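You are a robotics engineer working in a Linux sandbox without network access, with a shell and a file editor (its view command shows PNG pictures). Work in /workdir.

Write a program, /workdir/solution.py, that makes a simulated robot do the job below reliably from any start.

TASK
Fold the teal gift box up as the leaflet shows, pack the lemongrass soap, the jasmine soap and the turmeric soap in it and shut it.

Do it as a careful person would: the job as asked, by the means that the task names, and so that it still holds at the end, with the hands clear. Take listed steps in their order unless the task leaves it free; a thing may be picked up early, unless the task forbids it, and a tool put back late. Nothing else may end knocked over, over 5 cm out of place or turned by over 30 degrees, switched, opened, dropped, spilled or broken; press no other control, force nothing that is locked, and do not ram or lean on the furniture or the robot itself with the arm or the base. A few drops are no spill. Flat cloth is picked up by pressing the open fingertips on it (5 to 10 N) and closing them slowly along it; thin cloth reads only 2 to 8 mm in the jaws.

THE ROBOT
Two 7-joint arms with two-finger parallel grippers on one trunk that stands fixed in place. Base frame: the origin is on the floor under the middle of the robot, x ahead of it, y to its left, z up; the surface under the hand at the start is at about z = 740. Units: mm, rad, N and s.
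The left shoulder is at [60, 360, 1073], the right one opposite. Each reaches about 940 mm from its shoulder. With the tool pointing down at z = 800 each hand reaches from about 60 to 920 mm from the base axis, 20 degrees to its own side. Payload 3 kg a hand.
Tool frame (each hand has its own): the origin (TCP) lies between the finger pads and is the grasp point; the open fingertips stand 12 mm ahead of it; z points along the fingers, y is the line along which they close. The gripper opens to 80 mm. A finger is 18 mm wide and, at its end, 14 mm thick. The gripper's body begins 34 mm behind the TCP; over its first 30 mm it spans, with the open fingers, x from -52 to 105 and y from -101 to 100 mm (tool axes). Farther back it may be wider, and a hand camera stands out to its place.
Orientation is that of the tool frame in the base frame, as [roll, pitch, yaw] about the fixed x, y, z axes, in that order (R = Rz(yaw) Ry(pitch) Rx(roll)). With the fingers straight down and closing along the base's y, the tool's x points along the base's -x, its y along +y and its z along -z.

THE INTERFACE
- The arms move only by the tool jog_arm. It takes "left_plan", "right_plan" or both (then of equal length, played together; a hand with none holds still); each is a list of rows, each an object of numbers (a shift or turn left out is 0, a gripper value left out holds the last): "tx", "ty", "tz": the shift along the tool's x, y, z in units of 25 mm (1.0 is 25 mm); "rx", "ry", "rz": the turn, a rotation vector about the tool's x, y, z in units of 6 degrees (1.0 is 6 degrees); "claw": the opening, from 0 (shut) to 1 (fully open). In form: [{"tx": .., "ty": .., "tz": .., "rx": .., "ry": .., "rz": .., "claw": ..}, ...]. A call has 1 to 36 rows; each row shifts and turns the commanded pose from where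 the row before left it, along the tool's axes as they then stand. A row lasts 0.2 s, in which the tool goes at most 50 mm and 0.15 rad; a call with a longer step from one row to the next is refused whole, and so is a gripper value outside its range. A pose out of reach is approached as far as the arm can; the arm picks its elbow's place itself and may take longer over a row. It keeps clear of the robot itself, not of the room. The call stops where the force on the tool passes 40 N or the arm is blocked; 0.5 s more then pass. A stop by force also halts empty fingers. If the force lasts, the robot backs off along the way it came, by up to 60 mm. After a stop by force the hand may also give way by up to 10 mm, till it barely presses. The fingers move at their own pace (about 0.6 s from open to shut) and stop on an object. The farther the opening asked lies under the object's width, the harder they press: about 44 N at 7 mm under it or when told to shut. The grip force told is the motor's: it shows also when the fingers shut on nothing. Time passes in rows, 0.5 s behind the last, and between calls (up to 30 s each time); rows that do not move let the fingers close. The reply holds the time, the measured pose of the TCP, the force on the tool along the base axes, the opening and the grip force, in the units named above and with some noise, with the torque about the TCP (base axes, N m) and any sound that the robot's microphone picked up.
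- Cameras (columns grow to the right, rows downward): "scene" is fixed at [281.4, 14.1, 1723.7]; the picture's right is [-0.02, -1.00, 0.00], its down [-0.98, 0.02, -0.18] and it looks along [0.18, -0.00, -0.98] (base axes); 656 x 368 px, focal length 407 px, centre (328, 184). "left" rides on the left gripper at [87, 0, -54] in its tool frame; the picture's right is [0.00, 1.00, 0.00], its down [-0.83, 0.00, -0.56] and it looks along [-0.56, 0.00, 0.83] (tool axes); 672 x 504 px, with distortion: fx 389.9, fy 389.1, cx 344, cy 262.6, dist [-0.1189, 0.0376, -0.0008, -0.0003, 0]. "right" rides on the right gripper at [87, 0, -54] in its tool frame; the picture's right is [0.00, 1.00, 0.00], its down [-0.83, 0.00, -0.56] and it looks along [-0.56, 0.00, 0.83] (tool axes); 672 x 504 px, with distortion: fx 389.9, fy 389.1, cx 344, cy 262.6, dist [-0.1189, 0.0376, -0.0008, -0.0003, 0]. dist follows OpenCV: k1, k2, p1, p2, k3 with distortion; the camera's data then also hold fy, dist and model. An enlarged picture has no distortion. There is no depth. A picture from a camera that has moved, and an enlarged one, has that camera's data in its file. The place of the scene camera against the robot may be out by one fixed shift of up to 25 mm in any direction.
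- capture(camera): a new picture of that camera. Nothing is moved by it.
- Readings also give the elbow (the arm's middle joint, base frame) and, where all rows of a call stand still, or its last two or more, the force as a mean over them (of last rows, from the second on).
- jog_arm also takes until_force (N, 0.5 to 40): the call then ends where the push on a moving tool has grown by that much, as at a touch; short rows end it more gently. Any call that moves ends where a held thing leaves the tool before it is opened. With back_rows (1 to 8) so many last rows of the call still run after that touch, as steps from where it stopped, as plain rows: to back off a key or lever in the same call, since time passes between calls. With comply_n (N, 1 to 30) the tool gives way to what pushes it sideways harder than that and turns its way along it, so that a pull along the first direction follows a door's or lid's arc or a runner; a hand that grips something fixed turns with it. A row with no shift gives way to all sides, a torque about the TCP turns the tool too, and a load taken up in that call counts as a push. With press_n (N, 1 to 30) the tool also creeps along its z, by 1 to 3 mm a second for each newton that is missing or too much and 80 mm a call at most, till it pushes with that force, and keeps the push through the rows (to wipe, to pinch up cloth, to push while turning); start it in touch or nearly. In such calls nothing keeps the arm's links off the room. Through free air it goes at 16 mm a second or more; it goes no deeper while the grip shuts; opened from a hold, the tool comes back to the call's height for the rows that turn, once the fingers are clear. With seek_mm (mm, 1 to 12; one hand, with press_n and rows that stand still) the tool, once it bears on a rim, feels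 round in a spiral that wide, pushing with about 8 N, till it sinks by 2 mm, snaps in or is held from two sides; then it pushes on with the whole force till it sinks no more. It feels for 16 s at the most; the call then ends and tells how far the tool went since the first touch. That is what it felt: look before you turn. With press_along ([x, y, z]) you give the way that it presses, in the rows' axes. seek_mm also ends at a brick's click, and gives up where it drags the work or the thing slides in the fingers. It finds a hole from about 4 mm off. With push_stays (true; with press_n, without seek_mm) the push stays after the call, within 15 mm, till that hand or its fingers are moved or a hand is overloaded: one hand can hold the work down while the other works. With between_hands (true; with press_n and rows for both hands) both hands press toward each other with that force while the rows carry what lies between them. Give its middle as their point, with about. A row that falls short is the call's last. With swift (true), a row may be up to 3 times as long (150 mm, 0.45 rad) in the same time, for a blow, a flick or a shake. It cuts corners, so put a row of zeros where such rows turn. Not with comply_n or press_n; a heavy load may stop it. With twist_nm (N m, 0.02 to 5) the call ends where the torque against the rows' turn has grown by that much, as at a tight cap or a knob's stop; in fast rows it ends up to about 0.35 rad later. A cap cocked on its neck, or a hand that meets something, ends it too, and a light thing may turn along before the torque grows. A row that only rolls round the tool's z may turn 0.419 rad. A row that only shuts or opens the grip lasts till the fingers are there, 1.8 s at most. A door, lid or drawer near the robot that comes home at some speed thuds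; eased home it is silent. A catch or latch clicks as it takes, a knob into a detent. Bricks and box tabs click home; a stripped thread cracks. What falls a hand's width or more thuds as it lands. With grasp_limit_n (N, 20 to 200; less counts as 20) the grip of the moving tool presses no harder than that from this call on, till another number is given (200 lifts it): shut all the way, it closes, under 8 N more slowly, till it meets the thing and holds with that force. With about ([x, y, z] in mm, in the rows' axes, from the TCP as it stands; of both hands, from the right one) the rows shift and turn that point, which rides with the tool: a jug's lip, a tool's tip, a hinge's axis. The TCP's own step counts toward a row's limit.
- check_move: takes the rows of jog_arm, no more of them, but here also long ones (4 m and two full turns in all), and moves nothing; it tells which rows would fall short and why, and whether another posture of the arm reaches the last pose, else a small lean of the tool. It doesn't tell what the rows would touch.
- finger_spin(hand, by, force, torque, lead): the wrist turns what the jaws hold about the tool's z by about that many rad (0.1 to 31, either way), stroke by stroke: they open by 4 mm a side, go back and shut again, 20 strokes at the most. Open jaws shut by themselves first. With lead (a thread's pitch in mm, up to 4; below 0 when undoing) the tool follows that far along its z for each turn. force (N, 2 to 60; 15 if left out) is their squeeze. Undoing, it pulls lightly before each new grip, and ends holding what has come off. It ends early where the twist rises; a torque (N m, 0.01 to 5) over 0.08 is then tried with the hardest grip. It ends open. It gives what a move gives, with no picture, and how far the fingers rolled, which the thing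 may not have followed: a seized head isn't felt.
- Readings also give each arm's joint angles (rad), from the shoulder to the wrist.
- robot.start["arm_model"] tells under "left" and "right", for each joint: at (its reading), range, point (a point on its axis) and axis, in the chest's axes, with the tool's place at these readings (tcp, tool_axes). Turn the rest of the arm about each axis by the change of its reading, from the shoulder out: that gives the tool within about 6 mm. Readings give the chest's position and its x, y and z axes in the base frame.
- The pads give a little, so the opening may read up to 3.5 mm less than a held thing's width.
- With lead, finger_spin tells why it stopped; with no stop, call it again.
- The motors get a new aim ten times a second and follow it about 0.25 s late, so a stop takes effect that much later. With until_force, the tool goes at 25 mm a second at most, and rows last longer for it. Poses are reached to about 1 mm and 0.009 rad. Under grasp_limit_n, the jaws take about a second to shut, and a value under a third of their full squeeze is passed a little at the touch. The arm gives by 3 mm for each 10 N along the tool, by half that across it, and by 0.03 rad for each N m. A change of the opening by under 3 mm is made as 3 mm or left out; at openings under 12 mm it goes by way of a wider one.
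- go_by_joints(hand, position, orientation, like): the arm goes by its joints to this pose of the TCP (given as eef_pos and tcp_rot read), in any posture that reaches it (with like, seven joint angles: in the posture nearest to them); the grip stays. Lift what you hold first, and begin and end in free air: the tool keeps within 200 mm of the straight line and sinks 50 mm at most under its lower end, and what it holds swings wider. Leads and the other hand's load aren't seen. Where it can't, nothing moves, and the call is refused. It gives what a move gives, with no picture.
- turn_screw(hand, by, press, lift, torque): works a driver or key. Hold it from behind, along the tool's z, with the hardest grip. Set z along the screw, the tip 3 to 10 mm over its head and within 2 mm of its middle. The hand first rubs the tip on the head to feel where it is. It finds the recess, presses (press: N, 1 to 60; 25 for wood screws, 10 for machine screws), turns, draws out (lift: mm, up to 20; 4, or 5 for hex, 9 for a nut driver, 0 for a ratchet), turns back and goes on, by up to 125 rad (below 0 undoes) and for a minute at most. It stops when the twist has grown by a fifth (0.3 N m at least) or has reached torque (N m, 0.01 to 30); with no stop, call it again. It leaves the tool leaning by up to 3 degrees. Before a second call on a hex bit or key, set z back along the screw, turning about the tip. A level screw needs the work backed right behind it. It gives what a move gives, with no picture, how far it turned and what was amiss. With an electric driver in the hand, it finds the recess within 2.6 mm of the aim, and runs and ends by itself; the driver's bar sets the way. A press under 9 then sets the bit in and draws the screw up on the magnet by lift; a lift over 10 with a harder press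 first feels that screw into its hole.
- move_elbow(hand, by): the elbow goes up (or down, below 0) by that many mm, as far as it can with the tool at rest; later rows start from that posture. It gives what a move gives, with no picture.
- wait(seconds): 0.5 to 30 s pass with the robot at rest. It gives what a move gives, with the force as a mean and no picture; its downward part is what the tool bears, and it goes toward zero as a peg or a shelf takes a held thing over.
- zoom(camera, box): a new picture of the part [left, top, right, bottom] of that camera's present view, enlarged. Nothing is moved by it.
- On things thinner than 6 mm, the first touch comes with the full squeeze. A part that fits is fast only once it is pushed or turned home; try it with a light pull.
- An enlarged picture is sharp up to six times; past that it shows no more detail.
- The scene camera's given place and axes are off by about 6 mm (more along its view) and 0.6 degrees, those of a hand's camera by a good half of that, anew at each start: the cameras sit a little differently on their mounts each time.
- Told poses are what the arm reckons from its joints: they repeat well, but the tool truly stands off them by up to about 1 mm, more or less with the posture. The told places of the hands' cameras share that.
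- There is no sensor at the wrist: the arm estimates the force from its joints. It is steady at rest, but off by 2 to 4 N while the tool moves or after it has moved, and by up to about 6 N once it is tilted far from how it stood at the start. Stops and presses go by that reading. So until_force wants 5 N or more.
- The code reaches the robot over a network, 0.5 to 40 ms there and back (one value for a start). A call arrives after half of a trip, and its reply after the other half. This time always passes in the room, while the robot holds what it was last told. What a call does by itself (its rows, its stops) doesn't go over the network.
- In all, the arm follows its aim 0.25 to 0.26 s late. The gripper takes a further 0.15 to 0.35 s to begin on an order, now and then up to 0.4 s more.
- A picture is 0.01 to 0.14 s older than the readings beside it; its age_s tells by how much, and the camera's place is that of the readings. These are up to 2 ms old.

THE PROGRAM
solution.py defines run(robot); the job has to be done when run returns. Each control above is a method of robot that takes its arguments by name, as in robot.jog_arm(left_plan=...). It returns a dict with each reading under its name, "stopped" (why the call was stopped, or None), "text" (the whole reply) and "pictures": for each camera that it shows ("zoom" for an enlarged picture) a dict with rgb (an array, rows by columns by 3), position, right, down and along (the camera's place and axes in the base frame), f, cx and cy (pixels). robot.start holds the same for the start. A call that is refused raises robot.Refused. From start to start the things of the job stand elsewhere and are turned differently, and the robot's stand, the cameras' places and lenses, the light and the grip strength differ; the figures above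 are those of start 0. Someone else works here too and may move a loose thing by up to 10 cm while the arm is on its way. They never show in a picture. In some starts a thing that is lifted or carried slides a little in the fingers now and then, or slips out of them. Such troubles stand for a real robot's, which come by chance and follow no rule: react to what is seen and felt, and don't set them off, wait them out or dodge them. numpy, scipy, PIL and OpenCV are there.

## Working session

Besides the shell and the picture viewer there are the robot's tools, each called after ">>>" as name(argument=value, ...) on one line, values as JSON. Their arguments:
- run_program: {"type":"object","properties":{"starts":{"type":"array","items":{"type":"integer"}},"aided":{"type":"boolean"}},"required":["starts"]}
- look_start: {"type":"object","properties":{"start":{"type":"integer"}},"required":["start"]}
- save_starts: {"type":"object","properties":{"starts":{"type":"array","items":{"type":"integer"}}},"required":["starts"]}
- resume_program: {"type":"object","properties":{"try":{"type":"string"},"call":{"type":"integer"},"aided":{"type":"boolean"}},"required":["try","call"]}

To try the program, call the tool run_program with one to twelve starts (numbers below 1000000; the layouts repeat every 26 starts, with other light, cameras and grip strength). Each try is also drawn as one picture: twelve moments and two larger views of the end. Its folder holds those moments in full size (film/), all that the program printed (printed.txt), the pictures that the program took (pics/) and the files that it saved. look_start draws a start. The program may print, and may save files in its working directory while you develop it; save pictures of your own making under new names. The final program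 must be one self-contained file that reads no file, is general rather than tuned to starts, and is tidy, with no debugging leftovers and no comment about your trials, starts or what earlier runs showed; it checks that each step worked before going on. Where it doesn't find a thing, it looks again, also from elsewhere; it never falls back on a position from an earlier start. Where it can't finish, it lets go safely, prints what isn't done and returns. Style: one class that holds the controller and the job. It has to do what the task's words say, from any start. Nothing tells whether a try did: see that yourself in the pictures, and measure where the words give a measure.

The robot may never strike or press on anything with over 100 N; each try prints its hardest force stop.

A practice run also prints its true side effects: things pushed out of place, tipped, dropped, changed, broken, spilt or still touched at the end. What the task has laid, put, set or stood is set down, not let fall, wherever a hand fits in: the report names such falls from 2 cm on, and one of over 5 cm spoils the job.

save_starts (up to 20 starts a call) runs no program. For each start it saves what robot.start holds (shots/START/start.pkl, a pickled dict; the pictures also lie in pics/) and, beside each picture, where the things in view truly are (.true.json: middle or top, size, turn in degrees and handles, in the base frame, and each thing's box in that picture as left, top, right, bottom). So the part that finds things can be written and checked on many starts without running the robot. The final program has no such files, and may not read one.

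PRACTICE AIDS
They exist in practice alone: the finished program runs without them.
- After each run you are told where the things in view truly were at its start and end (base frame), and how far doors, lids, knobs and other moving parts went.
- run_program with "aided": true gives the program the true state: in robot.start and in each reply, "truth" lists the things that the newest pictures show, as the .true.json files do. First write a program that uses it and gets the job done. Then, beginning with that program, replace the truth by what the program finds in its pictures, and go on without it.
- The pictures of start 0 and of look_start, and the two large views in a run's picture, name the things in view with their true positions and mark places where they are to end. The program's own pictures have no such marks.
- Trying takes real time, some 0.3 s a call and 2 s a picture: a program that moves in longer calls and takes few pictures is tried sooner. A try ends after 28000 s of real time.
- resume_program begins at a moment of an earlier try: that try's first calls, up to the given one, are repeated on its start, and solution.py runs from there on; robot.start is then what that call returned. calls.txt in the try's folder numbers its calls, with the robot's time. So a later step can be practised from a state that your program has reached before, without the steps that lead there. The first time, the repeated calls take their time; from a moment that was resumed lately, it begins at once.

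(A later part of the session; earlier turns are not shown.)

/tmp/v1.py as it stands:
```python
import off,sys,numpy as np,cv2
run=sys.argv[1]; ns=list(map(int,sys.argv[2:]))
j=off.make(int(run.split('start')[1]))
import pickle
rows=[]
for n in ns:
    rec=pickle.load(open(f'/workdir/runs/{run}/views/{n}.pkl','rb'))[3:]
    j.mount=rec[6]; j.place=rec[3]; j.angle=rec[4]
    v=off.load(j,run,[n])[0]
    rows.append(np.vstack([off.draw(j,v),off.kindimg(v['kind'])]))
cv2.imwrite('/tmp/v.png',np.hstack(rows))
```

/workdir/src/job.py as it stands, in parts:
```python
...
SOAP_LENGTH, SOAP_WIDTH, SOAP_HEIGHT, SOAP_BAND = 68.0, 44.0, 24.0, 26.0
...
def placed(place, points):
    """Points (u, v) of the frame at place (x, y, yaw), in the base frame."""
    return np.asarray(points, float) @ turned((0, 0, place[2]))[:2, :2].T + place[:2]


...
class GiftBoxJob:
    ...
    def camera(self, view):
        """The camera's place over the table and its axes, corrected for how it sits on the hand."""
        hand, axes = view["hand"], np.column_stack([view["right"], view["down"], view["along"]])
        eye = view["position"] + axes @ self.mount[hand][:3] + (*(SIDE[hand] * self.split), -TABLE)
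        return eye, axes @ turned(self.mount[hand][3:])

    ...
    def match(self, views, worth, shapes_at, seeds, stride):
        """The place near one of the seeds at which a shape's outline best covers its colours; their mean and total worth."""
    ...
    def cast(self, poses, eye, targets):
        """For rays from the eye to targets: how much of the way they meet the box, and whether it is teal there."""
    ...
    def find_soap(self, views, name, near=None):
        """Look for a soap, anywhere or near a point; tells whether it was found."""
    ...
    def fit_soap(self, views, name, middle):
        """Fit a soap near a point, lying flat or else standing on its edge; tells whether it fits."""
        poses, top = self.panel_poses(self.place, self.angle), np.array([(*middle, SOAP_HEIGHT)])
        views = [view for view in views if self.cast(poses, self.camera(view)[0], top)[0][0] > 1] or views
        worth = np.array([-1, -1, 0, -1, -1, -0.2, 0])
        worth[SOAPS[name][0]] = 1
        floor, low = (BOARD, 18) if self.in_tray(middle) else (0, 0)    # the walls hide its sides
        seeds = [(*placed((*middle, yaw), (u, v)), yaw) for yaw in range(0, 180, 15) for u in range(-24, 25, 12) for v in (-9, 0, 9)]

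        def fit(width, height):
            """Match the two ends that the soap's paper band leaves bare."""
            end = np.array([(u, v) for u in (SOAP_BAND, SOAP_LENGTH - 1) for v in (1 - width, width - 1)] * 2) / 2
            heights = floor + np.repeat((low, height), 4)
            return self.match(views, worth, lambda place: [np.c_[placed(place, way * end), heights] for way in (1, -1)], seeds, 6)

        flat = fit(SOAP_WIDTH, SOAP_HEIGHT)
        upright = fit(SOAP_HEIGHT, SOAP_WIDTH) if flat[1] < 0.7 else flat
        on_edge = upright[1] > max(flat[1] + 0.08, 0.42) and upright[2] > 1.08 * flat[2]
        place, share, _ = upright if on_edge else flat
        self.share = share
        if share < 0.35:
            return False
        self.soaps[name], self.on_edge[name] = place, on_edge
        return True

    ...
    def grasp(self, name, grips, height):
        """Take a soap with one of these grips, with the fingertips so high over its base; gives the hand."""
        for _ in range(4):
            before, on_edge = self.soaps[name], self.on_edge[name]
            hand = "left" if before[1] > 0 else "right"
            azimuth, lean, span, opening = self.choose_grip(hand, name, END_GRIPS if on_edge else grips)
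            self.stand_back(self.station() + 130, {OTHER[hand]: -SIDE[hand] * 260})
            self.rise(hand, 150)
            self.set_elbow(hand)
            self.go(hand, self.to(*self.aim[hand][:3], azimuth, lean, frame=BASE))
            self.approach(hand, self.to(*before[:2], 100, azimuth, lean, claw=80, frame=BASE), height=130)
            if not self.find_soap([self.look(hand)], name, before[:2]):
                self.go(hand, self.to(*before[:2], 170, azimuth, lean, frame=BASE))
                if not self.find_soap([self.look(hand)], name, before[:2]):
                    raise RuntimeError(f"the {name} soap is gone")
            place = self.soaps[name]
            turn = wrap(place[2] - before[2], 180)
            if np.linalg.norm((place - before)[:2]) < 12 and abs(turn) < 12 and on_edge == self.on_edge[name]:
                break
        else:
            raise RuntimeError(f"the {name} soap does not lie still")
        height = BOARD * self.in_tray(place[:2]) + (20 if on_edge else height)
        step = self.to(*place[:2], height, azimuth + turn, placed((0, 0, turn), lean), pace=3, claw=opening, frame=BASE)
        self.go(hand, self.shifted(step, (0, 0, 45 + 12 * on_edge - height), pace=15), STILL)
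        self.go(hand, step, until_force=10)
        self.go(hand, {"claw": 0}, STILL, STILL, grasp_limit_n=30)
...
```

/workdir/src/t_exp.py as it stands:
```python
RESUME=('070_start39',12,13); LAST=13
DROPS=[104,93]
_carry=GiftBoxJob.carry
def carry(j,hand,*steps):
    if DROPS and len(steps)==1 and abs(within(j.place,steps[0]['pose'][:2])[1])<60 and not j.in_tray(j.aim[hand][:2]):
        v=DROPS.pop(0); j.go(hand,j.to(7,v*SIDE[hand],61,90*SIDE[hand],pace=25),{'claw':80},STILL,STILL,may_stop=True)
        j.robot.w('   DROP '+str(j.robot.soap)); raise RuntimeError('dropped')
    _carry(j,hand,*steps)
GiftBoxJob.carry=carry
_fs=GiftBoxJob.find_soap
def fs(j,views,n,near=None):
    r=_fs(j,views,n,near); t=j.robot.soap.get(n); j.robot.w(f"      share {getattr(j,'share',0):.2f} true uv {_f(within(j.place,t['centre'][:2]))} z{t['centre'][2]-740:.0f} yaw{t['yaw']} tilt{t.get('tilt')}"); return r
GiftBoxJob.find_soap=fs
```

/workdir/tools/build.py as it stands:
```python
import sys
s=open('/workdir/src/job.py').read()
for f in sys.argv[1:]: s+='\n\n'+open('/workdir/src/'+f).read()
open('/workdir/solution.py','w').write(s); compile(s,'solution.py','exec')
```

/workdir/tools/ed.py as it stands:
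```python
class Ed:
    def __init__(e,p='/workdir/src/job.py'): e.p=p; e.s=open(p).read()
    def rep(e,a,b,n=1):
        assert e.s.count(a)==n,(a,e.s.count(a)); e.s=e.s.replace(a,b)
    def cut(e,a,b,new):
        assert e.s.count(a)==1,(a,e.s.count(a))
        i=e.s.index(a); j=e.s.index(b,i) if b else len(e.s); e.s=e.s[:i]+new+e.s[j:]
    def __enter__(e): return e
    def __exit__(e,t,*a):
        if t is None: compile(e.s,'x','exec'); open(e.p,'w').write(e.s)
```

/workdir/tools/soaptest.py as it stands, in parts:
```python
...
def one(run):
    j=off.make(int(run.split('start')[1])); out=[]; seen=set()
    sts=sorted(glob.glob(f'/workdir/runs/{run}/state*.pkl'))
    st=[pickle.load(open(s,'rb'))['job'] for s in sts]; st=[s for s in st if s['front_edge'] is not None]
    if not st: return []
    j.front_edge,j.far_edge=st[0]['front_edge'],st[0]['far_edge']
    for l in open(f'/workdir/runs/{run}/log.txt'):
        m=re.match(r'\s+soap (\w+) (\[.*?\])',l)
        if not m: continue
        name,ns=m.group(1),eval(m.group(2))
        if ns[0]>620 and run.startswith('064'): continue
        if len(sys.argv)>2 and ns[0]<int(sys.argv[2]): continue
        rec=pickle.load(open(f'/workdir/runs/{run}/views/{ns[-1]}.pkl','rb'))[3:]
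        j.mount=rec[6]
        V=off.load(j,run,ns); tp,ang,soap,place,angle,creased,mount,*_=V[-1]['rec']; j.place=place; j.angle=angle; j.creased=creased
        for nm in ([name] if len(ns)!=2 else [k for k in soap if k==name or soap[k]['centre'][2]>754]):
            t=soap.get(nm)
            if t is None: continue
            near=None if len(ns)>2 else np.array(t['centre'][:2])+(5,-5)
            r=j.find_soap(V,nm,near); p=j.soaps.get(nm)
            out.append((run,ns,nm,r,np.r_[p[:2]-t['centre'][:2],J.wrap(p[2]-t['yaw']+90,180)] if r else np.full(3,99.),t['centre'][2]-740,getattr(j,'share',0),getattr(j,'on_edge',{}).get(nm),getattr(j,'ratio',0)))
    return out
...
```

>>> resume_program(try="070_start39", call=390, aided=true)

```text
start 39: the program ran to its end; ended at 1723 s after 501 calls; force stops 0; side effects: none; picture: runs/073_start39/film.png
truly, at the start (base frame, mm): teal gift box middle [440.0, 145.0, 741.0], turned -76.0 degrees; lemongrass soap middle [572.0, 351.0, 752.0], turned -97.0 degrees; teal gift box inside top [441.0, 146.0, 743.0], turned -76.0 degrees; jasmine soap middle [361.0, 428.0, 752.0], turned 30.0 degrees; turmeric soap middle [552.0, -146.0, 752.0], turned -90.0 degrees; leaflet middle [802.0, 17.0, 873.0], turned -92.0 degrees; teal gift box right lid wing middle [620.0, 81.0, 741.0], turned to 0.0 degrees (shut 90.0, open 0.0); teal gift box right back ear middle [546.0, 52.0, 741.0], turned to 0.0 degrees (shut 90.0, open 0.0); teal gift box right side middle [468.0, 33.0, 741.0], turned to 0.0 degrees (shut 90.0, open 0.0); teal gift box lid middle [592.0, 183.0, 741.0], turned to -0.0 degrees (shut 90.0, open 0.0); teal gift box back wall middle [518.0, 165.0, 741.0], turned to -0.0 degrees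 (shut 90.0, open 0.0); teal gift box lid flap middle [662.0, 200.0, 741.0], turned to 0.0 degrees (shut 90.0, open 0.0); teal gift box right front ear middle [388.0, 13.0, 741.0], turned to 0.0 degrees (shut 90.0, open 0.0); teal gift box left back ear middle [490.0, 277.0, 741.0], turned to 0.0 degrees (shut 90.0, open 0.0); teal gift box left side middle [412.0, 258.0, 741.0], turned to 0.0 degrees (shut 90.0, open 0.0); teal gift box left lid wing middle [569.0, 287.0, 741.0], turned to 0.0 degrees (shut 90.0, open 0.0)
truly, at the end (base frame, mm): teal gift box middle [355.0, 0.0, 741.0], turned -92.0 degrees; lemongrass soap middle [398.0, 290.0, 762.0], turned 126.0 degrees; teal gift box inside top [357.0, 0.0, 743.0], turned -92.0 degrees; jasmine soap middle [399.0, 420.0, 752.0], turned 30.0 degrees; turmeric soap middle [539.0, -280.0, 752.0], turned -91.0 degrees; teal gift box right lid wing middle [474.0, -96.0, 821.0], turned to 89.5 degrees (shut 90.0, open 0.0); teal gift box left lid wing middle [480.0, 86.0, 820.0], turned to 95.3 degrees (shut 90.0, open 0.0); teal gift box left side middle [358.0, 96.0, 761.0], turned to 88.9 degrees (shut 90.0, open 0.0); teal gift box right side middle [352.0, -97.0, 761.0], turned to 88.7 degrees (shut 90.0, open 0.0); teal gift box right back ear middle [413.0, -77.0, 761.0], turned to 85.6 degrees (shut 90.0, open 0.0); teal gift box left back ear middle [417.0, 72.0, 761.0], turned to 85.7 degrees (shut 90.0, open 0.0); teal gift box lid flap middle [523.0, -6.0, 863.0], turned to 52.6 degrees (shut 90.0, open 0.0); teal gift box lid middle [485.0, -5.0, 809.0], turned to 0.2 degrees (shut 90.0, open 0.0); teal gift box wall top middle [297.0, 1.0, 781.0], turned to 86.8 degrees (shut 90.0, open 0.0); teal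 gift box back wall middle [431.0, -3.0, 755.0], turned to 44.5 degrees (shut 90.0, open 0.0); teal gift box inner wall middle [300.0, 1.0, 762.0], turned to 92.1 degrees (shut 90.0, open 0.0)
truly, parts that move: teal gift box right lid wing turns from 90 (shut) to 0 (open) degrees: 0 at the start, 0 to 89.5 on the way, 89.5 at the end; teal gift box right back ear turns from 90 (shut) to 0 (open) degrees: 0 at the start, 0 to 85.6 on the way, 85.6 at the end; teal gift box right side turns from 90 (shut) to 0 (open) degrees: 0 at the start, 0 to 88.7 on the way, 88.7 at the end; teal gift box lid turns from 90 (shut) to 0 (open) degrees: -0 at the start, -0 to 0.2 on the way, 0.2 at the end; teal gift box back wall turns from 90 (shut) to 0 (open) degrees: -0 at the start, -0 to 46 on the way, 44.5 at the end; teal gift box lid flap turns from 90 (shut) to 0 (open) degrees: 0 at the start, 0 to 52.6 on the way, 52.6 at the end; teal gift box right front ear turns from 90 (shut) to 0 (open) degrees: 0 at the start, 0 to 0 on the way, 0 at the end; teal gift box left back ear turns from 90 (shut) to 0 (open) degrees: 0 at the start, 0 to 85.7 on the way, 85.7 at the end
Trying again: dropped
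While arranging things: stopped in row 4 (left hand): the force on the tool changed by as much as was asked; the commanded pose now lies on the row's line, as far along as the tool got
While arranging things: stopped in row 4 (left hand): the force on the tool changed by as much as was asked; the commanded pose now lies on the row's line, as far along as the tool got
While arranging things: stopped in row 4 (left hand): the force on the tool changed by as much as was asked; the commanded pose now lies on the row's line, as far along as the tool got
Trying again: the lemongrass soap does not lie still
Trying again: the lemongrass soap does not lie still
Trying again: the lemongrass soap does not lie still
Trying again: the lemongrass soap does not lie still
Trying again: the lemongrass soap does not lie still
Trying again: the lemongrass soap does not lie still
Giving up: the lemongrass soap does not get into the box. Not done: pack the lemongrass soap
891 calls RW90 RBE86 RS89 LID0 BW44 FL53 RFE90 LBE86 LS89 LW95 FW89 WT87 LFE90 IW92
```

```bash
cd /workdir; grep "soap lemon\|grasp:.*[^0-9]\(1\|2\|3\|4\|5\)[0-9]\.[0-9]\]\|carry\|put\|lower" -A1 runs/073_start39/log.txt | grep -v "^--\|stand_back\|let_go\|approach\|rise\|jasmine" | cut -c1-170 | head -75
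```

```text
   soap lemongrass [399] True [539.2 379.0 -7.2] err[0.2 -1.0 -0.2] z12
      share 0.80 true uv [176.6 382.4] z12 yaw-97.0 tilt0
400 906s grasp:795<place_soap:1140 L[176.9 381.8 44.8]a83 F[-0 0 2] w80/0 s-5y332 err[-0.4 -0.3 -0.1] 
401 908s grasp:796<place_soap:1140 L[177.0 382.1 12.7]a83 F[1 0 2] w80/0 s-6y327 err[-0.4 -0.3 -0.1] 
402 910s grasp:797<place_soap:1140 L[177.2 382.1 12.8]a83 F[1 0 2] w68/24 s-6y327 err[-0.4 -0.3 -0.1] 
403 914s carry:804<carry:1391 L[19.8 170.4 61.3]a89 F[3 1 -0] w68/25 s-2y288 err[-0.3 -0.5 -0.0] 
   fit [404, 405] True [(4, 22), (124, 129)] [355.7 0.6 -1.2] err[0.2 -0.8 -0.2] sp[-0.2 -0.4] WT77/87 BW47/46
406 916s carry:1389<place_soap:1155 L[6.6 103.9 60.9]a89 F[3 0 -1] w80/0 s-3y260 err[0.2 -0.8 -0.2] 
   soap lemongrass [423, 424, 426, 427] True EDGE [362.4 113.0 2.0] err[-3.6 -6.0 3.0] z22
      share 0.63 true uv [9.0 118.1] z22 yaw89.0 tilt90
   soap lemongrass [432] True [365.6 108.0 -0.8] err[-0.4 -11.0 0.2] z22
      share 0.73 true uv [9.0 118.1] z22 yaw89.0 tilt90
   soap lemongrass [438] True [366.3 108.1 -179.1] err[0.3 -10.9 1.9] z22
      share 0.71 true uv [9.0 118.1] z22 yaw89.0 tilt90
439 970s grasp:795<arrange:923 L[10.6 107.0 45.3]a91 F[1 0 1] w80/0 s1y272 err[-1.1 -0.3 -0.2] 
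440 972s grasp:796<arrange:923 L[10.1 106.9 40.0]a91 F[-0 -0 3] w80/0 s1y266 err[-1.1 -0.3 -0.2]  !! ["stopped in row 4 (left hand): the force on the tool changed by as m
   soap lemongrass [445, 446, 448, 449] True EDGE [363.5 114.1 1.6] err[-2.5 -4.9 2.6] z22
      share 0.63 true uv [9.3 118.2] z22 yaw89.0 tilt90
   soap lemongrass [454] True [366.0 108.7 -0.8] err[-0.0 -10.3 0.2] z22
      share 0.73 true uv [9.3 118.2] z22 yaw89.0 tilt90
   soap lemongrass [460] True [366.9 108.4 -0.0] err[0.9 -10.6 1.0] z22
      share 0.71 true uv [9.3 118.2] z22 yaw89.0 tilt90
461 1000s grasp:795<arrange:923 L[10.1 106.3 45.0]a90 F[1 1 1] w80/0 s1y273 err[-1.4 -0.4 -0.1] 
462 1001s grasp:796<arrange:923 L[10.6 106.6 40.3]a90 F[2 -1 3] w80/0 s1y267 err[-1.4 -0.4 -0.1]  !! ["stopped in row 4 (left hand): the force on the tool changed by as m
   soap lemongrass [467, 468, 470, 471] True EDGE [362.3 113.7 -177.5] err[-3.7 -5.3 3.5] z22
      share 0.61 true uv [9.2 118.1] z22 yaw89.0 tilt90
   soap lemongrass [476] True [366.0 108.4 -2.1] err[-0.0 -10.6 -1.1] z22
      share 0.73 true uv [9.2 118.1] z22 yaw89.0 tilt90
   soap lemongrass [482] True [366.8 108.1 0.1] err[0.8 -10.9 1.1] z22
      share 0.72 true uv [9.2 118.1] z22 yaw89.0 tilt90
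483 1029s grasp:795<arrange:923 L[9.7 107.5 45.0]a90 F[1 -0 2] w80/0 s1y270 err[-1.6 -0.2 -0.3] 
484 1031s grasp:796<arrange:923 L[10.1 107.3 40.2]a90 F[2 -1 2] w80/0 s1y267 err[-1.7 -0.3 0.0]  !! ["stopped in row 4 (left hand): the force on the tool changed by as mu
   soap lemongrass [489, 490, 492, 493] True EDGE [363.1 113.0 2.1] err[-2.9 -6.0 3.1] z22
      share 0.63 true uv [8.8 118.0] z22 yaw89.0 tilt90
   soap lemongrass [498] True [366.0 108.1 -0.8] err[0.0 -10.9 0.2] z22
      share 0.72 true uv [8.8 118.0] z22 yaw89.0 tilt90
   soap lemongrass [504] True [366.0 108.5 178.7] err[-0.0 -10.5 -0.3] z22
      share 0.71 true uv [8.8 118.0] z22 yaw89.0 tilt90
505 1058s grasp:795<arrange:923 L[8.0 107.7 45.0]a89 F[-0 1 2] w80/0 s1y271 err[-1.3 -0.2 -0.3] 
506 1062s grasp:796<arrange:923 L[8.6 108.0 6.8]a89 F[1 -1 3] w80/0 s0y246 err[-1.0 1.4 0.4] BW44
508 1067s carry:804<carry:1391 L[36.3 280.0 53.0]a89 F[1 -1 0] w68/25 s-0y334 err[-1.0 1.3 0.3] 
509 1071s lower:809<put:815 L[36.6 280.6 6.8]a89 F[1 0 1] w68/25 s-0y321 err[-1.0 1.3 0.3] 
510 1072s put:817<put_aside:844 L[36.3 280.6 6.6]a89 F[1 -1 0] w80/0 s-0y320 err[-1.0 1.3 0.3] 
   soap lemongrass [521, 522] False 
      share 0.71 true uv [33.1 292.3] z22 yaw126.0 tilt90
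   soap lemongrass [527, 528, 530, 531] True EDGE [397.1 289.5 179.1] err[-0.9 -0.5 -36.9] z22
      share 0.61 true uv [34.1 292.3] z22 yaw126.0 tilt90
   soap lemongrass [550] True [398.3 280.6 -179.9] err[0.3 -9.4 -35.9] z22
      share 0.68 true uv [33.3 292.2] z22 yaw126.0 tilt90
   soap lemongrass [556] True EDGE [398.4 290.0 0.2] err[0.4 0.0 -35.8] z22
      share 0.73 true uv [33.3 292.2] z22 yaw126.0 tilt90
   soap lemongrass [562] True [398.7 280.3 -179.7] err[0.7 -9.7 -35.7] z22
      share 0.68 true uv [33.3 292.2] z22 yaw126.0 tilt90
   soap lemongrass [568] True EDGE [398.2 290.1 179.6] err[0.2 0.1 -36.4] z22
      share 0.73 true uv [33.3 292.2] z22 yaw126.0 tilt90
   soap lemongrass [579, 580] False 
      share 0.73 true uv [33.1 292.4] z22 yaw126.0 tilt90
   soap lemongrass [585, 586, 588, 589] True EDGE [397.3 289.2 -1.2] err[-0.7 -0.8 -37.2] z22
      share 0.63 true uv [34.3 292.5] z22 yaw126.0 tilt90
   soap lemongrass [608] True [399.0 280.2 -178.7] err[1.0 -9.8 -34.7] z22
      share 0.67 true uv [33.2 292.2] z22 yaw126.0 tilt90
   soap lemongrass [614] True EDGE [398.5 289.6 -0.5] err[0.5 -0.4 -36.5] z22
      share 0.73 true uv [33.2 292.2] z22 yaw126.0 tilt90
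   soap lemongrass [620] True [399.1 281.3 -177.9] err[1.1 -8.7 -33.9] z22
      share 0.67 true uv [33.2 292.2] z22 yaw126.0 tilt90
   soap lemongrass [626] True EDGE [398.0 289.8 179.5] err[0.0 -0.2 -36.5] z22
      share 0.74 true uv [33.2 292.2] z22 yaw126.0 tilt90
   soap lemongrass [637, 638] False 
      share 0.74 true uv [32.9 292.3] z22 yaw126.0 tilt90
   soap lemongrass [643, 644, 646, 647] True EDGE [397.4 289.2 -1.2] err[-0.6 -0.8 -37.2] z22
      share 0.62 true uv [34.5 292.4] z22 yaw126.0 tilt90
   soap lemongrass [666] True [398.8 280.7 -179.3] err[0.8 -9.3 -35.3] z22
      share 0.67 true uv [33.4 292.1] z22 yaw126.0 tilt90
   soap lemongrass [672] True EDGE [397.9 290.3 -179.9] err[-0.1 0.3 -35.9] z22
      share 0.73 true uv [33.4 292.1] z22 yaw126.0 tilt90
```

```bash
cd /workdir; cat > /tmp/e6.py <<'E'
from ed import Ed
with Ed() as e:
    e.rep('''        views = [view for view in views if self.cast(poses, self.camera(view)[0], top)[0][0] > 1] or views
''','''        clear = [view for view in views if self.cast(poses, self.camera(view)[0], top)[0][0] > 1] or views
''')
    e.cut("        def fit(width, height):","        if share < 0.35:",'''        def fit(on_edge):
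            """Match the two ends that the soap's paper band leaves bare."""
            width, height = (SOAP_HEIGHT, SOAP_WIDTH) if on_edge else (SOAP_WIDTH, SOAP_HEIGHT)
            end = np.array([(u, v) for u in (SOAP_BAND, SOAP_LENGTH - 1) for v in (1 - width, width - 1)] * 2) / 2
            heights = floor + np.repeat((low, height), 4)
            return self.match(clear, worth, lambda place: [np.c_[placed(place, way * end), heights] for way in (1, -1)], seeds, 6)

        on_edge = len(views) == 1 and self.on_edge[name]    # one picture cannot tell
        place, share, total = fit(on_edge)
        if len(views) > 1 and share < 0.72:
            upright = fit(True)
            if upright[1] > max(share + 0.08, 0.42) and upright[2] > 1.08 * total:
                (place, share, _), on_edge = upright, True
        self.share = share
''')
    e.rep('''        for _ in range(4):
            before, on_edge = self.soaps[name], self.on_edge[name]
''','''        on_edge = self.on_edge[name]
        for _ in range(4):
            before = self.soaps[name]
''')
    e.rep(" and on_edge == self.on_edge[name]:",":")
with Ed('tools/soaptest.py') as e:
    e.rep("            r=j.find_soap(","            j.on_edge[nm]=t['centre'][2]>760\n            r=j.find_soap(")
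E
./py /tmp/e6.py; ./py tools/build.py t_log.py t_exp.py
```

```text
(no output)
```

>>> resume_program(try="070_start39", call=390, aided=true)

```text
start 39: the program ran to its end; ended at 1286 s after 203 calls; force stops 0; side effects: none; picture: runs/074_start39/film.png
truly, at the start (base frame, mm): teal gift box middle [440.0, 145.0, 741.0], turned -76.0 degrees; lemongrass soap middle [572.0, 351.0, 752.0], turned -97.0 degrees; teal gift box inside top [441.0, 146.0, 743.0], turned -76.0 degrees; jasmine soap middle [361.0, 428.0, 752.0], turned 30.0 degrees; turmeric soap middle [552.0, -146.0, 752.0], turned -90.0 degrees; leaflet middle [802.0, 17.0, 873.0], turned -92.0 degrees; teal gift box right lid wing middle [620.0, 81.0, 741.0], turned to 0.0 degrees (shut 90.0, open 0.0); teal gift box right back ear middle [546.0, 52.0, 741.0], turned to 0.0 degrees (shut 90.0, open 0.0); teal gift box right side middle [468.0, 33.0, 741.0], turned to 0.0 degrees (shut 90.0, open 0.0); teal gift box lid middle [592.0, 183.0, 741.0], turned to -0.0 degrees (shut 90.0, open 0.0); teal gift box back wall middle [518.0, 165.0, 741.0], turned to -0.0 degrees (shut 90.0, open 0.0); teal gift box lid flap middle [662.0, 200.0, 741.0], turned to 0.0 degrees (shut 90.0, open 0.0); teal gift box right front ear middle [388.0, 13.0, 741.0], turned to 0.0 degrees (shut 90.0, open 0.0); teal gift box left back ear middle [490.0, 277.0, 741.0], turned to 0.0 degrees (shut 90.0, open 0.0); teal gift box left side middle [412.0, 258.0, 741.0], turned to 0.0 degrees (shut 90.0, open 0.0); teal gift box left lid wing middle [569.0, 287.0, 741.0], turned to 0.0 degrees (shut 90.0, open 0.0)
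truly, at the end (base frame, mm): teal gift box middle [355.0, 1.0, 741.0], turned -91.0 degrees; lemongrass soap middle [357.0, 0.0, 755.0], turned 89.0 degrees; teal gift box inside top [356.0, 1.0, 743.0], turned -91.0 degrees; jasmine soap middle [399.0, 420.0, 752.0], turned 30.0 degrees; turmeric soap middle [539.0, -280.0, 752.0], turned -91.0 degrees; teal gift box right lid wing middle [473.0, -93.0, 822.0], turned to 89.5 degrees (shut 90.0, open 0.0); teal gift box left lid wing middle [477.0, 90.0, 822.0], turned to 95.2 degrees (shut 90.0, open 0.0); teal gift box left side middle [356.0, 98.0, 761.0], turned to 88.7 degrees (shut 90.0, open 0.0); teal gift box right side middle [353.0, -96.0, 761.0], turned to 88.7 degrees (shut 90.0, open 0.0); teal gift box right back ear middle [413.0, -75.0, 761.0], turned to 85.6 degrees (shut 90.0, open 0.0); teal gift box left back ear middle [416.0, 75.0, 761.0], turned to 85.7 degrees (shut 90.0, open 0.0); teal gift box lid flap middle [520.0, -2.0, 865.0], turned to 52.6 degrees (shut 90.0, open 0.0); teal gift box lid middle [483.0, -1.0, 810.0], turned to 0.1 degrees (shut 90.0, open 0.0); teal gift box wall top middle [296.0, 2.0, 781.0], turned to 86.8 degrees (shut 90.0, open 0.0); teal gift box back wall middle [430.0, 0.0, 756.0], turned to 45.5 degrees (shut 90.0, open 0.0); teal gift box inner wall middle [300.0, 2.0, 762.0], turned to 92.1 degrees (shut 90.0, open 0.0)
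truly, parts that move: teal gift box right lid wing turns from 90 (shut) to 0 (open) degrees: 0 at the start, 0 to 89.5 on the way, 89.5 at the end; teal gift box right back ear turns from 90 (shut) to 0 (open) degrees: 0 at the start, 0 to 85.6 on the way, 85.6 at the end; teal gift box right side turns from 90 (shut) to 0 (open) degrees: 0 at the start, 0 to 88.7 on the way, 88.7 at the end; teal gift box lid turns from 90 (shut) to 0 (open) degrees: -0 at the start, -0 to 0.2 on the way, 0.1 at the end; teal gift box back wall turns from 90 (shut) to 0 (open) degrees: -0 at the start, -0 to 46 on the way, 45.5 at the end; teal gift box lid flap turns from 90 (shut) to 0 (open) degrees: 0 at the start, 0 to 52.6 on the way, 52.6 at the end; teal gift box right front ear turns from 90 (shut) to 0 (open) degrees: 0 at the start, 0 to 0 on the way, 0 at the end; teal gift box left back ear turns from 90 (shut) to 0 (open) degrees: 0 at the start, 0 to 85.7 on the way, 85.7 at the end
Trying again: dropped
Trying again: the box has moved
Trying again: dropped
The box is folded, packed and shut.
593 calls RW90 RBE86 RS89 LID0 BW46 FL53 RFE90 LBE86 LS89 LW95 FW89 WT87 LFE90 IW92
```

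```bash
cd /workdir; grep "soap lemon\|share.*z[12][2-9].*tilt\|grasp:79\|carry\|put\|lower\|fit .*False\|LET" runs/074_start39/log.txt | grep -v "true uv \[\(3.\..\|190..\|19...\) -\?[24]" | cut -c1-170 | tail -62
```

```text
   soap lemongrass [399] True [539.2 379.0 -7.9] err[0.2 -1.0 -0.9] z12
      share 0.80 true uv [176.6 382.4] z12 yaw-97.0 tilt0
400 906s grasp:799<place_soap:1144 L[176.8 381.8 45.1]a82 F[-0 -1 2] w80/0 s-6y329 err[-0.4 -0.3 -0.1] 
403 914s carry:808<carry:1395 L[19.8 170.6 60.8]a89 F[3 2 -0] w68/25 s-2y286 err[-0.3 -0.5 -0.0] 
406 916s carry:1393<place_soap:1159 L[7.1 103.9 60.6]a89 F[2 0 1] w80/0 s-2y261 err[-0.0 -0.7 -0.2] 
   LET GO
   soap lemongrass [423, 424, 426, 427] True EDGE [362.6 113.6 2.0] err[-3.4 -4.4 13.0] z22
      share 0.61 true uv [9.0 117.1] z22 yaw-101.0 tilt90
   soap lemongrass [432] True EDGE [365.5 117.3 -0.5] err[-0.5 -0.7 10.5] z22
      share 0.79 true uv [9.0 117.1] z22 yaw-101.0 tilt90
433 964s grasp:799<arrange:927 L[8.5 115.9 57.5]a89 F[1 0 2] w80/0 s1y283 err[-1.0 -0.3 -0.1] 
436 973s carry:808<carry:1395 L[138.1 342.3 66.9]a89 F[0 -1 -1] w68/25 s-1y347 err[-1.0 -0.3 -0.1] 
437 975s carry:808<carry:1395 L[138.0 342.0 49.4]a90 F[-2 -1 3] w68/25 s-12y247 err[-1.0 -0.3 -0.1] 
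438 978s lower:813<put:819 L[137.9 342.4 23.8]a90 F[-2 1 3] w68/25 s-14y236 err[-1.0 -0.3 -0.1] 
439 979s put:821<put_aside:848 L[137.9 342.4 23.8]a90 F[-2 1 4] w80/0 s-14y236 err[-1.0 -0.3 -0.1] 
440 981s rise:223<put:823 L[138.0 342.3 51.4]a90 F[-2 0 2] w80/0 s-12y250 err[-1.0 -0.3 -0.1] 
441 983s rise:223<put:824 L[137.6 342.1 131.3]a90 F[-0 0 2] w80/0 s-5y294 err[-1.0 -0.3 -0.1] 
   soap lemongrass [450, 451] False 
      share 0.79 true uv [138.6 325.8] z12 yaw-90.0 tilt0
   soap lemongrass [456, 457, 459, 460] True [499.7 323.6 -0.3] err[-0.3 -0.4 -0.3] z12
      share 0.67 true uv [140.0 325.9] z12 yaw-90.0 tilt0
   soap lemongrass [479] True [500.3 323.7 -1.0] err[0.3 -0.3 -1.0] z12
      share 0.80 true uv [138.3 326.0] z12 yaw-90.0 tilt0
480 1062s grasp:799<place_soap:1144 L[138.6 325.3 44.7]a89 F[1 0 2] w80/0 s-3y321 err[-0.3 -0.6 -0.0] 
483 1069s carry:808<carry:1395 L[20.1 170.5 61.0]a89 F[1 1 -1] w68/25 s-1y291 err[-0.4 -0.6 -0.1] 
   fit [484, 485] False [(11, 34), (133, 137)] [355.2 0.8 -1.1] err[-0.4 -0.6 -0.1] sp[-0.0 -0.2] WT75/87 BW46/46
487 1076s lower:813<let_go:311 L[138.7 325.2 13.2]a89 F[0 0 2] w68/25 s-4y311 err[-0.3 -0.6 -0.0] 
   LET GO
   soap lemongrass [498, 499] False 
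      share 0.80 true uv [139.1 326.1] z12 yaw-90.0 tilt0
   soap lemongrass [504, 505, 507, 508] True [500.4 322.4 -0.2] err[-0.6 -1.6 -0.2] z12
      share 0.67 true uv [140.9 326.2] z12 yaw-90.0 tilt0
   soap lemongrass [527] True [501.6 322.8 -1.2] err[0.6 -1.2 -1.2] z12
      share 0.79 true uv [139.7 325.9] z12 yaw-90.0 tilt0
528 1161s grasp:799<place_soap:1144 L[139.7 324.7 45.1]a89 F[1 -2 1] w80/0 s-3y321 err[-0.4 -0.6 0.0] 
531 1168s carry:808<carry:1395 L[19.6 170.6 61.0]a89 F[2 -0 -1] w68/25 s-1y291 err[-0.4 -0.6 -0.1] 
534 1171s carry:1393<place_soap:1159 L[6.5 93.2 61.4]a89 F[1 0 -1] w80/0 s-1y264 err[-0.3 -0.5 -0.3] 
   LET GO
   soap lemongrass [545, 546] True [363.4 44.0 178.6] err[0.4 -0.0 -0.4] z15
      share 0.88 true uv [7.1 43.4] z15 yaw89.0 tilt180
   soap lemongrass [551, 552, 554, 555] True [362.1 44.6 179.4] err[-0.9 0.6 0.4] z15
      share 0.83 true uv [7.6 43.4] z15 yaw89.0 tilt180
      share 0.73 true uv [189.9 -277.1] z12 yaw-91.0 tilt0
   soap lemongrass [574] True [363.1 44.3 178.9] err[0.1 0.3 -0.1] z15
      share 0.89 true uv [6.8 43.1] z15 yaw89.0 tilt180
575 1252s grasp:799<place_soap:1144 L[6.2 43.2 45.3]a89 F[0 -1 2] w74/0 s2y247 err[-0.3 -0.2 -0.3] 
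578 1258s carry:808<carry:1395 L[6.9 43.3 61.9]a89 F[1 0 -1] w68/25 s2y257 err[-0.3 -0.2 -0.3] 
579 1258s carry:808<carry:1395 L[2.0 0.4 61.2]a89 F[1 1 -0] w68/25 s2y239 err[-0.3 -0.2 -0.3] 
580 1262s lower:813<put:819 L[2.5 -0.3 16.0]a89 F[0 -0 1] w68/25 s2y213 err[-0.3 -0.2 -0.3] 
581 1263s put:821<place_soap:1160 L[2.4 -0.2 15.9]a89 F[0 -0 2] w72/0 s2y213 err[0.7 -0.1 -0.3] 
582 1265s rise:223<put:823 L[2.5 -0.0 50.4]a89 F[0 1 -1] w72/0 s2y234 err[0.7 -0.1 -0.3] 
583 1267s rise:223<put:824 L[2.5 0.2 130.3]a89 F[0 1 -1] w72/0 s1y277 err[0.7 -0.1 -0.3] 
   soap lemongrass [592, 593] True [357.4 1.7 -0.5] err[0.4 1.7 0.5] z15
      share 0.86 true uv [2.8 -0.5] z15 yaw89.0 tilt180
```

```bash
cd /workdir; cat /tmp/s11.py; ./py /tmp/v1.py 074_start39 484 485
```

```text
import off,sys,re,numpy as np,pickle,job as J
from multiprocessing import Pool
def one(c):
    run,ns,tag=c; j=off.make(int(run.split('start')[1])); j.calibrated=True
    rec=pickle.load(open(f'/workdir/runs/{run}/views/{ns[-1]}.pkl','rb'))[3:]
    j.mount=rec[6]; j.place=rec[3]; j.angle=dict(rec[4]); j.creased=list(rec[5]); j.split=rec[7]
    V=off.load(j,run,ns); e0=off.err(j,rec[0]); p,s=j.match(V,J.BOX_WORTH,j.box_shapes,[j.place],8)
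    o=f'{run} {ns} {tag} e0 {e0} d {(p-j.place).round(1)} {s:.2f} |'; base=j.place.copy(); rng=np.random.default_rng(ns[0])
    for d in ((12,0,0),(0,12,0),(0,-25,0),(-60,50,0)):
        j.place=base+d; ok=j.fit_box(V); 
        if ok: o+=f' fit{np.abs(j.place-base).max():.0f}'
        else:
            p,s=j.match(V,J.BOX_WORTH,j.box_shapes,[j.place],8); o+=' moved' if s<.25 or (np.abs(p-j.place)>(5,5,3)).any() else ' MISSED'
        j.angle=dict(rec[4]); j.split=rec[7]
    return o
C=[]
for run in ('068_start7','068_start22'):
    L=open(f'/workdir/runs/{run}/log.txt').read().split('\n')
    for a,b in zip(L,L[1:]):
        m=re.match(r'   fit (\[\d+, \d+\])',b)
        if m and re.search(r'<(hold|close_lid|place_soap|drag_box)',a): C.append((run,eval(m.group(1)),a.split()[2].split('<')[1]))
with Pool(2) as p: print('\n'.join(p.map(one,C)))
```

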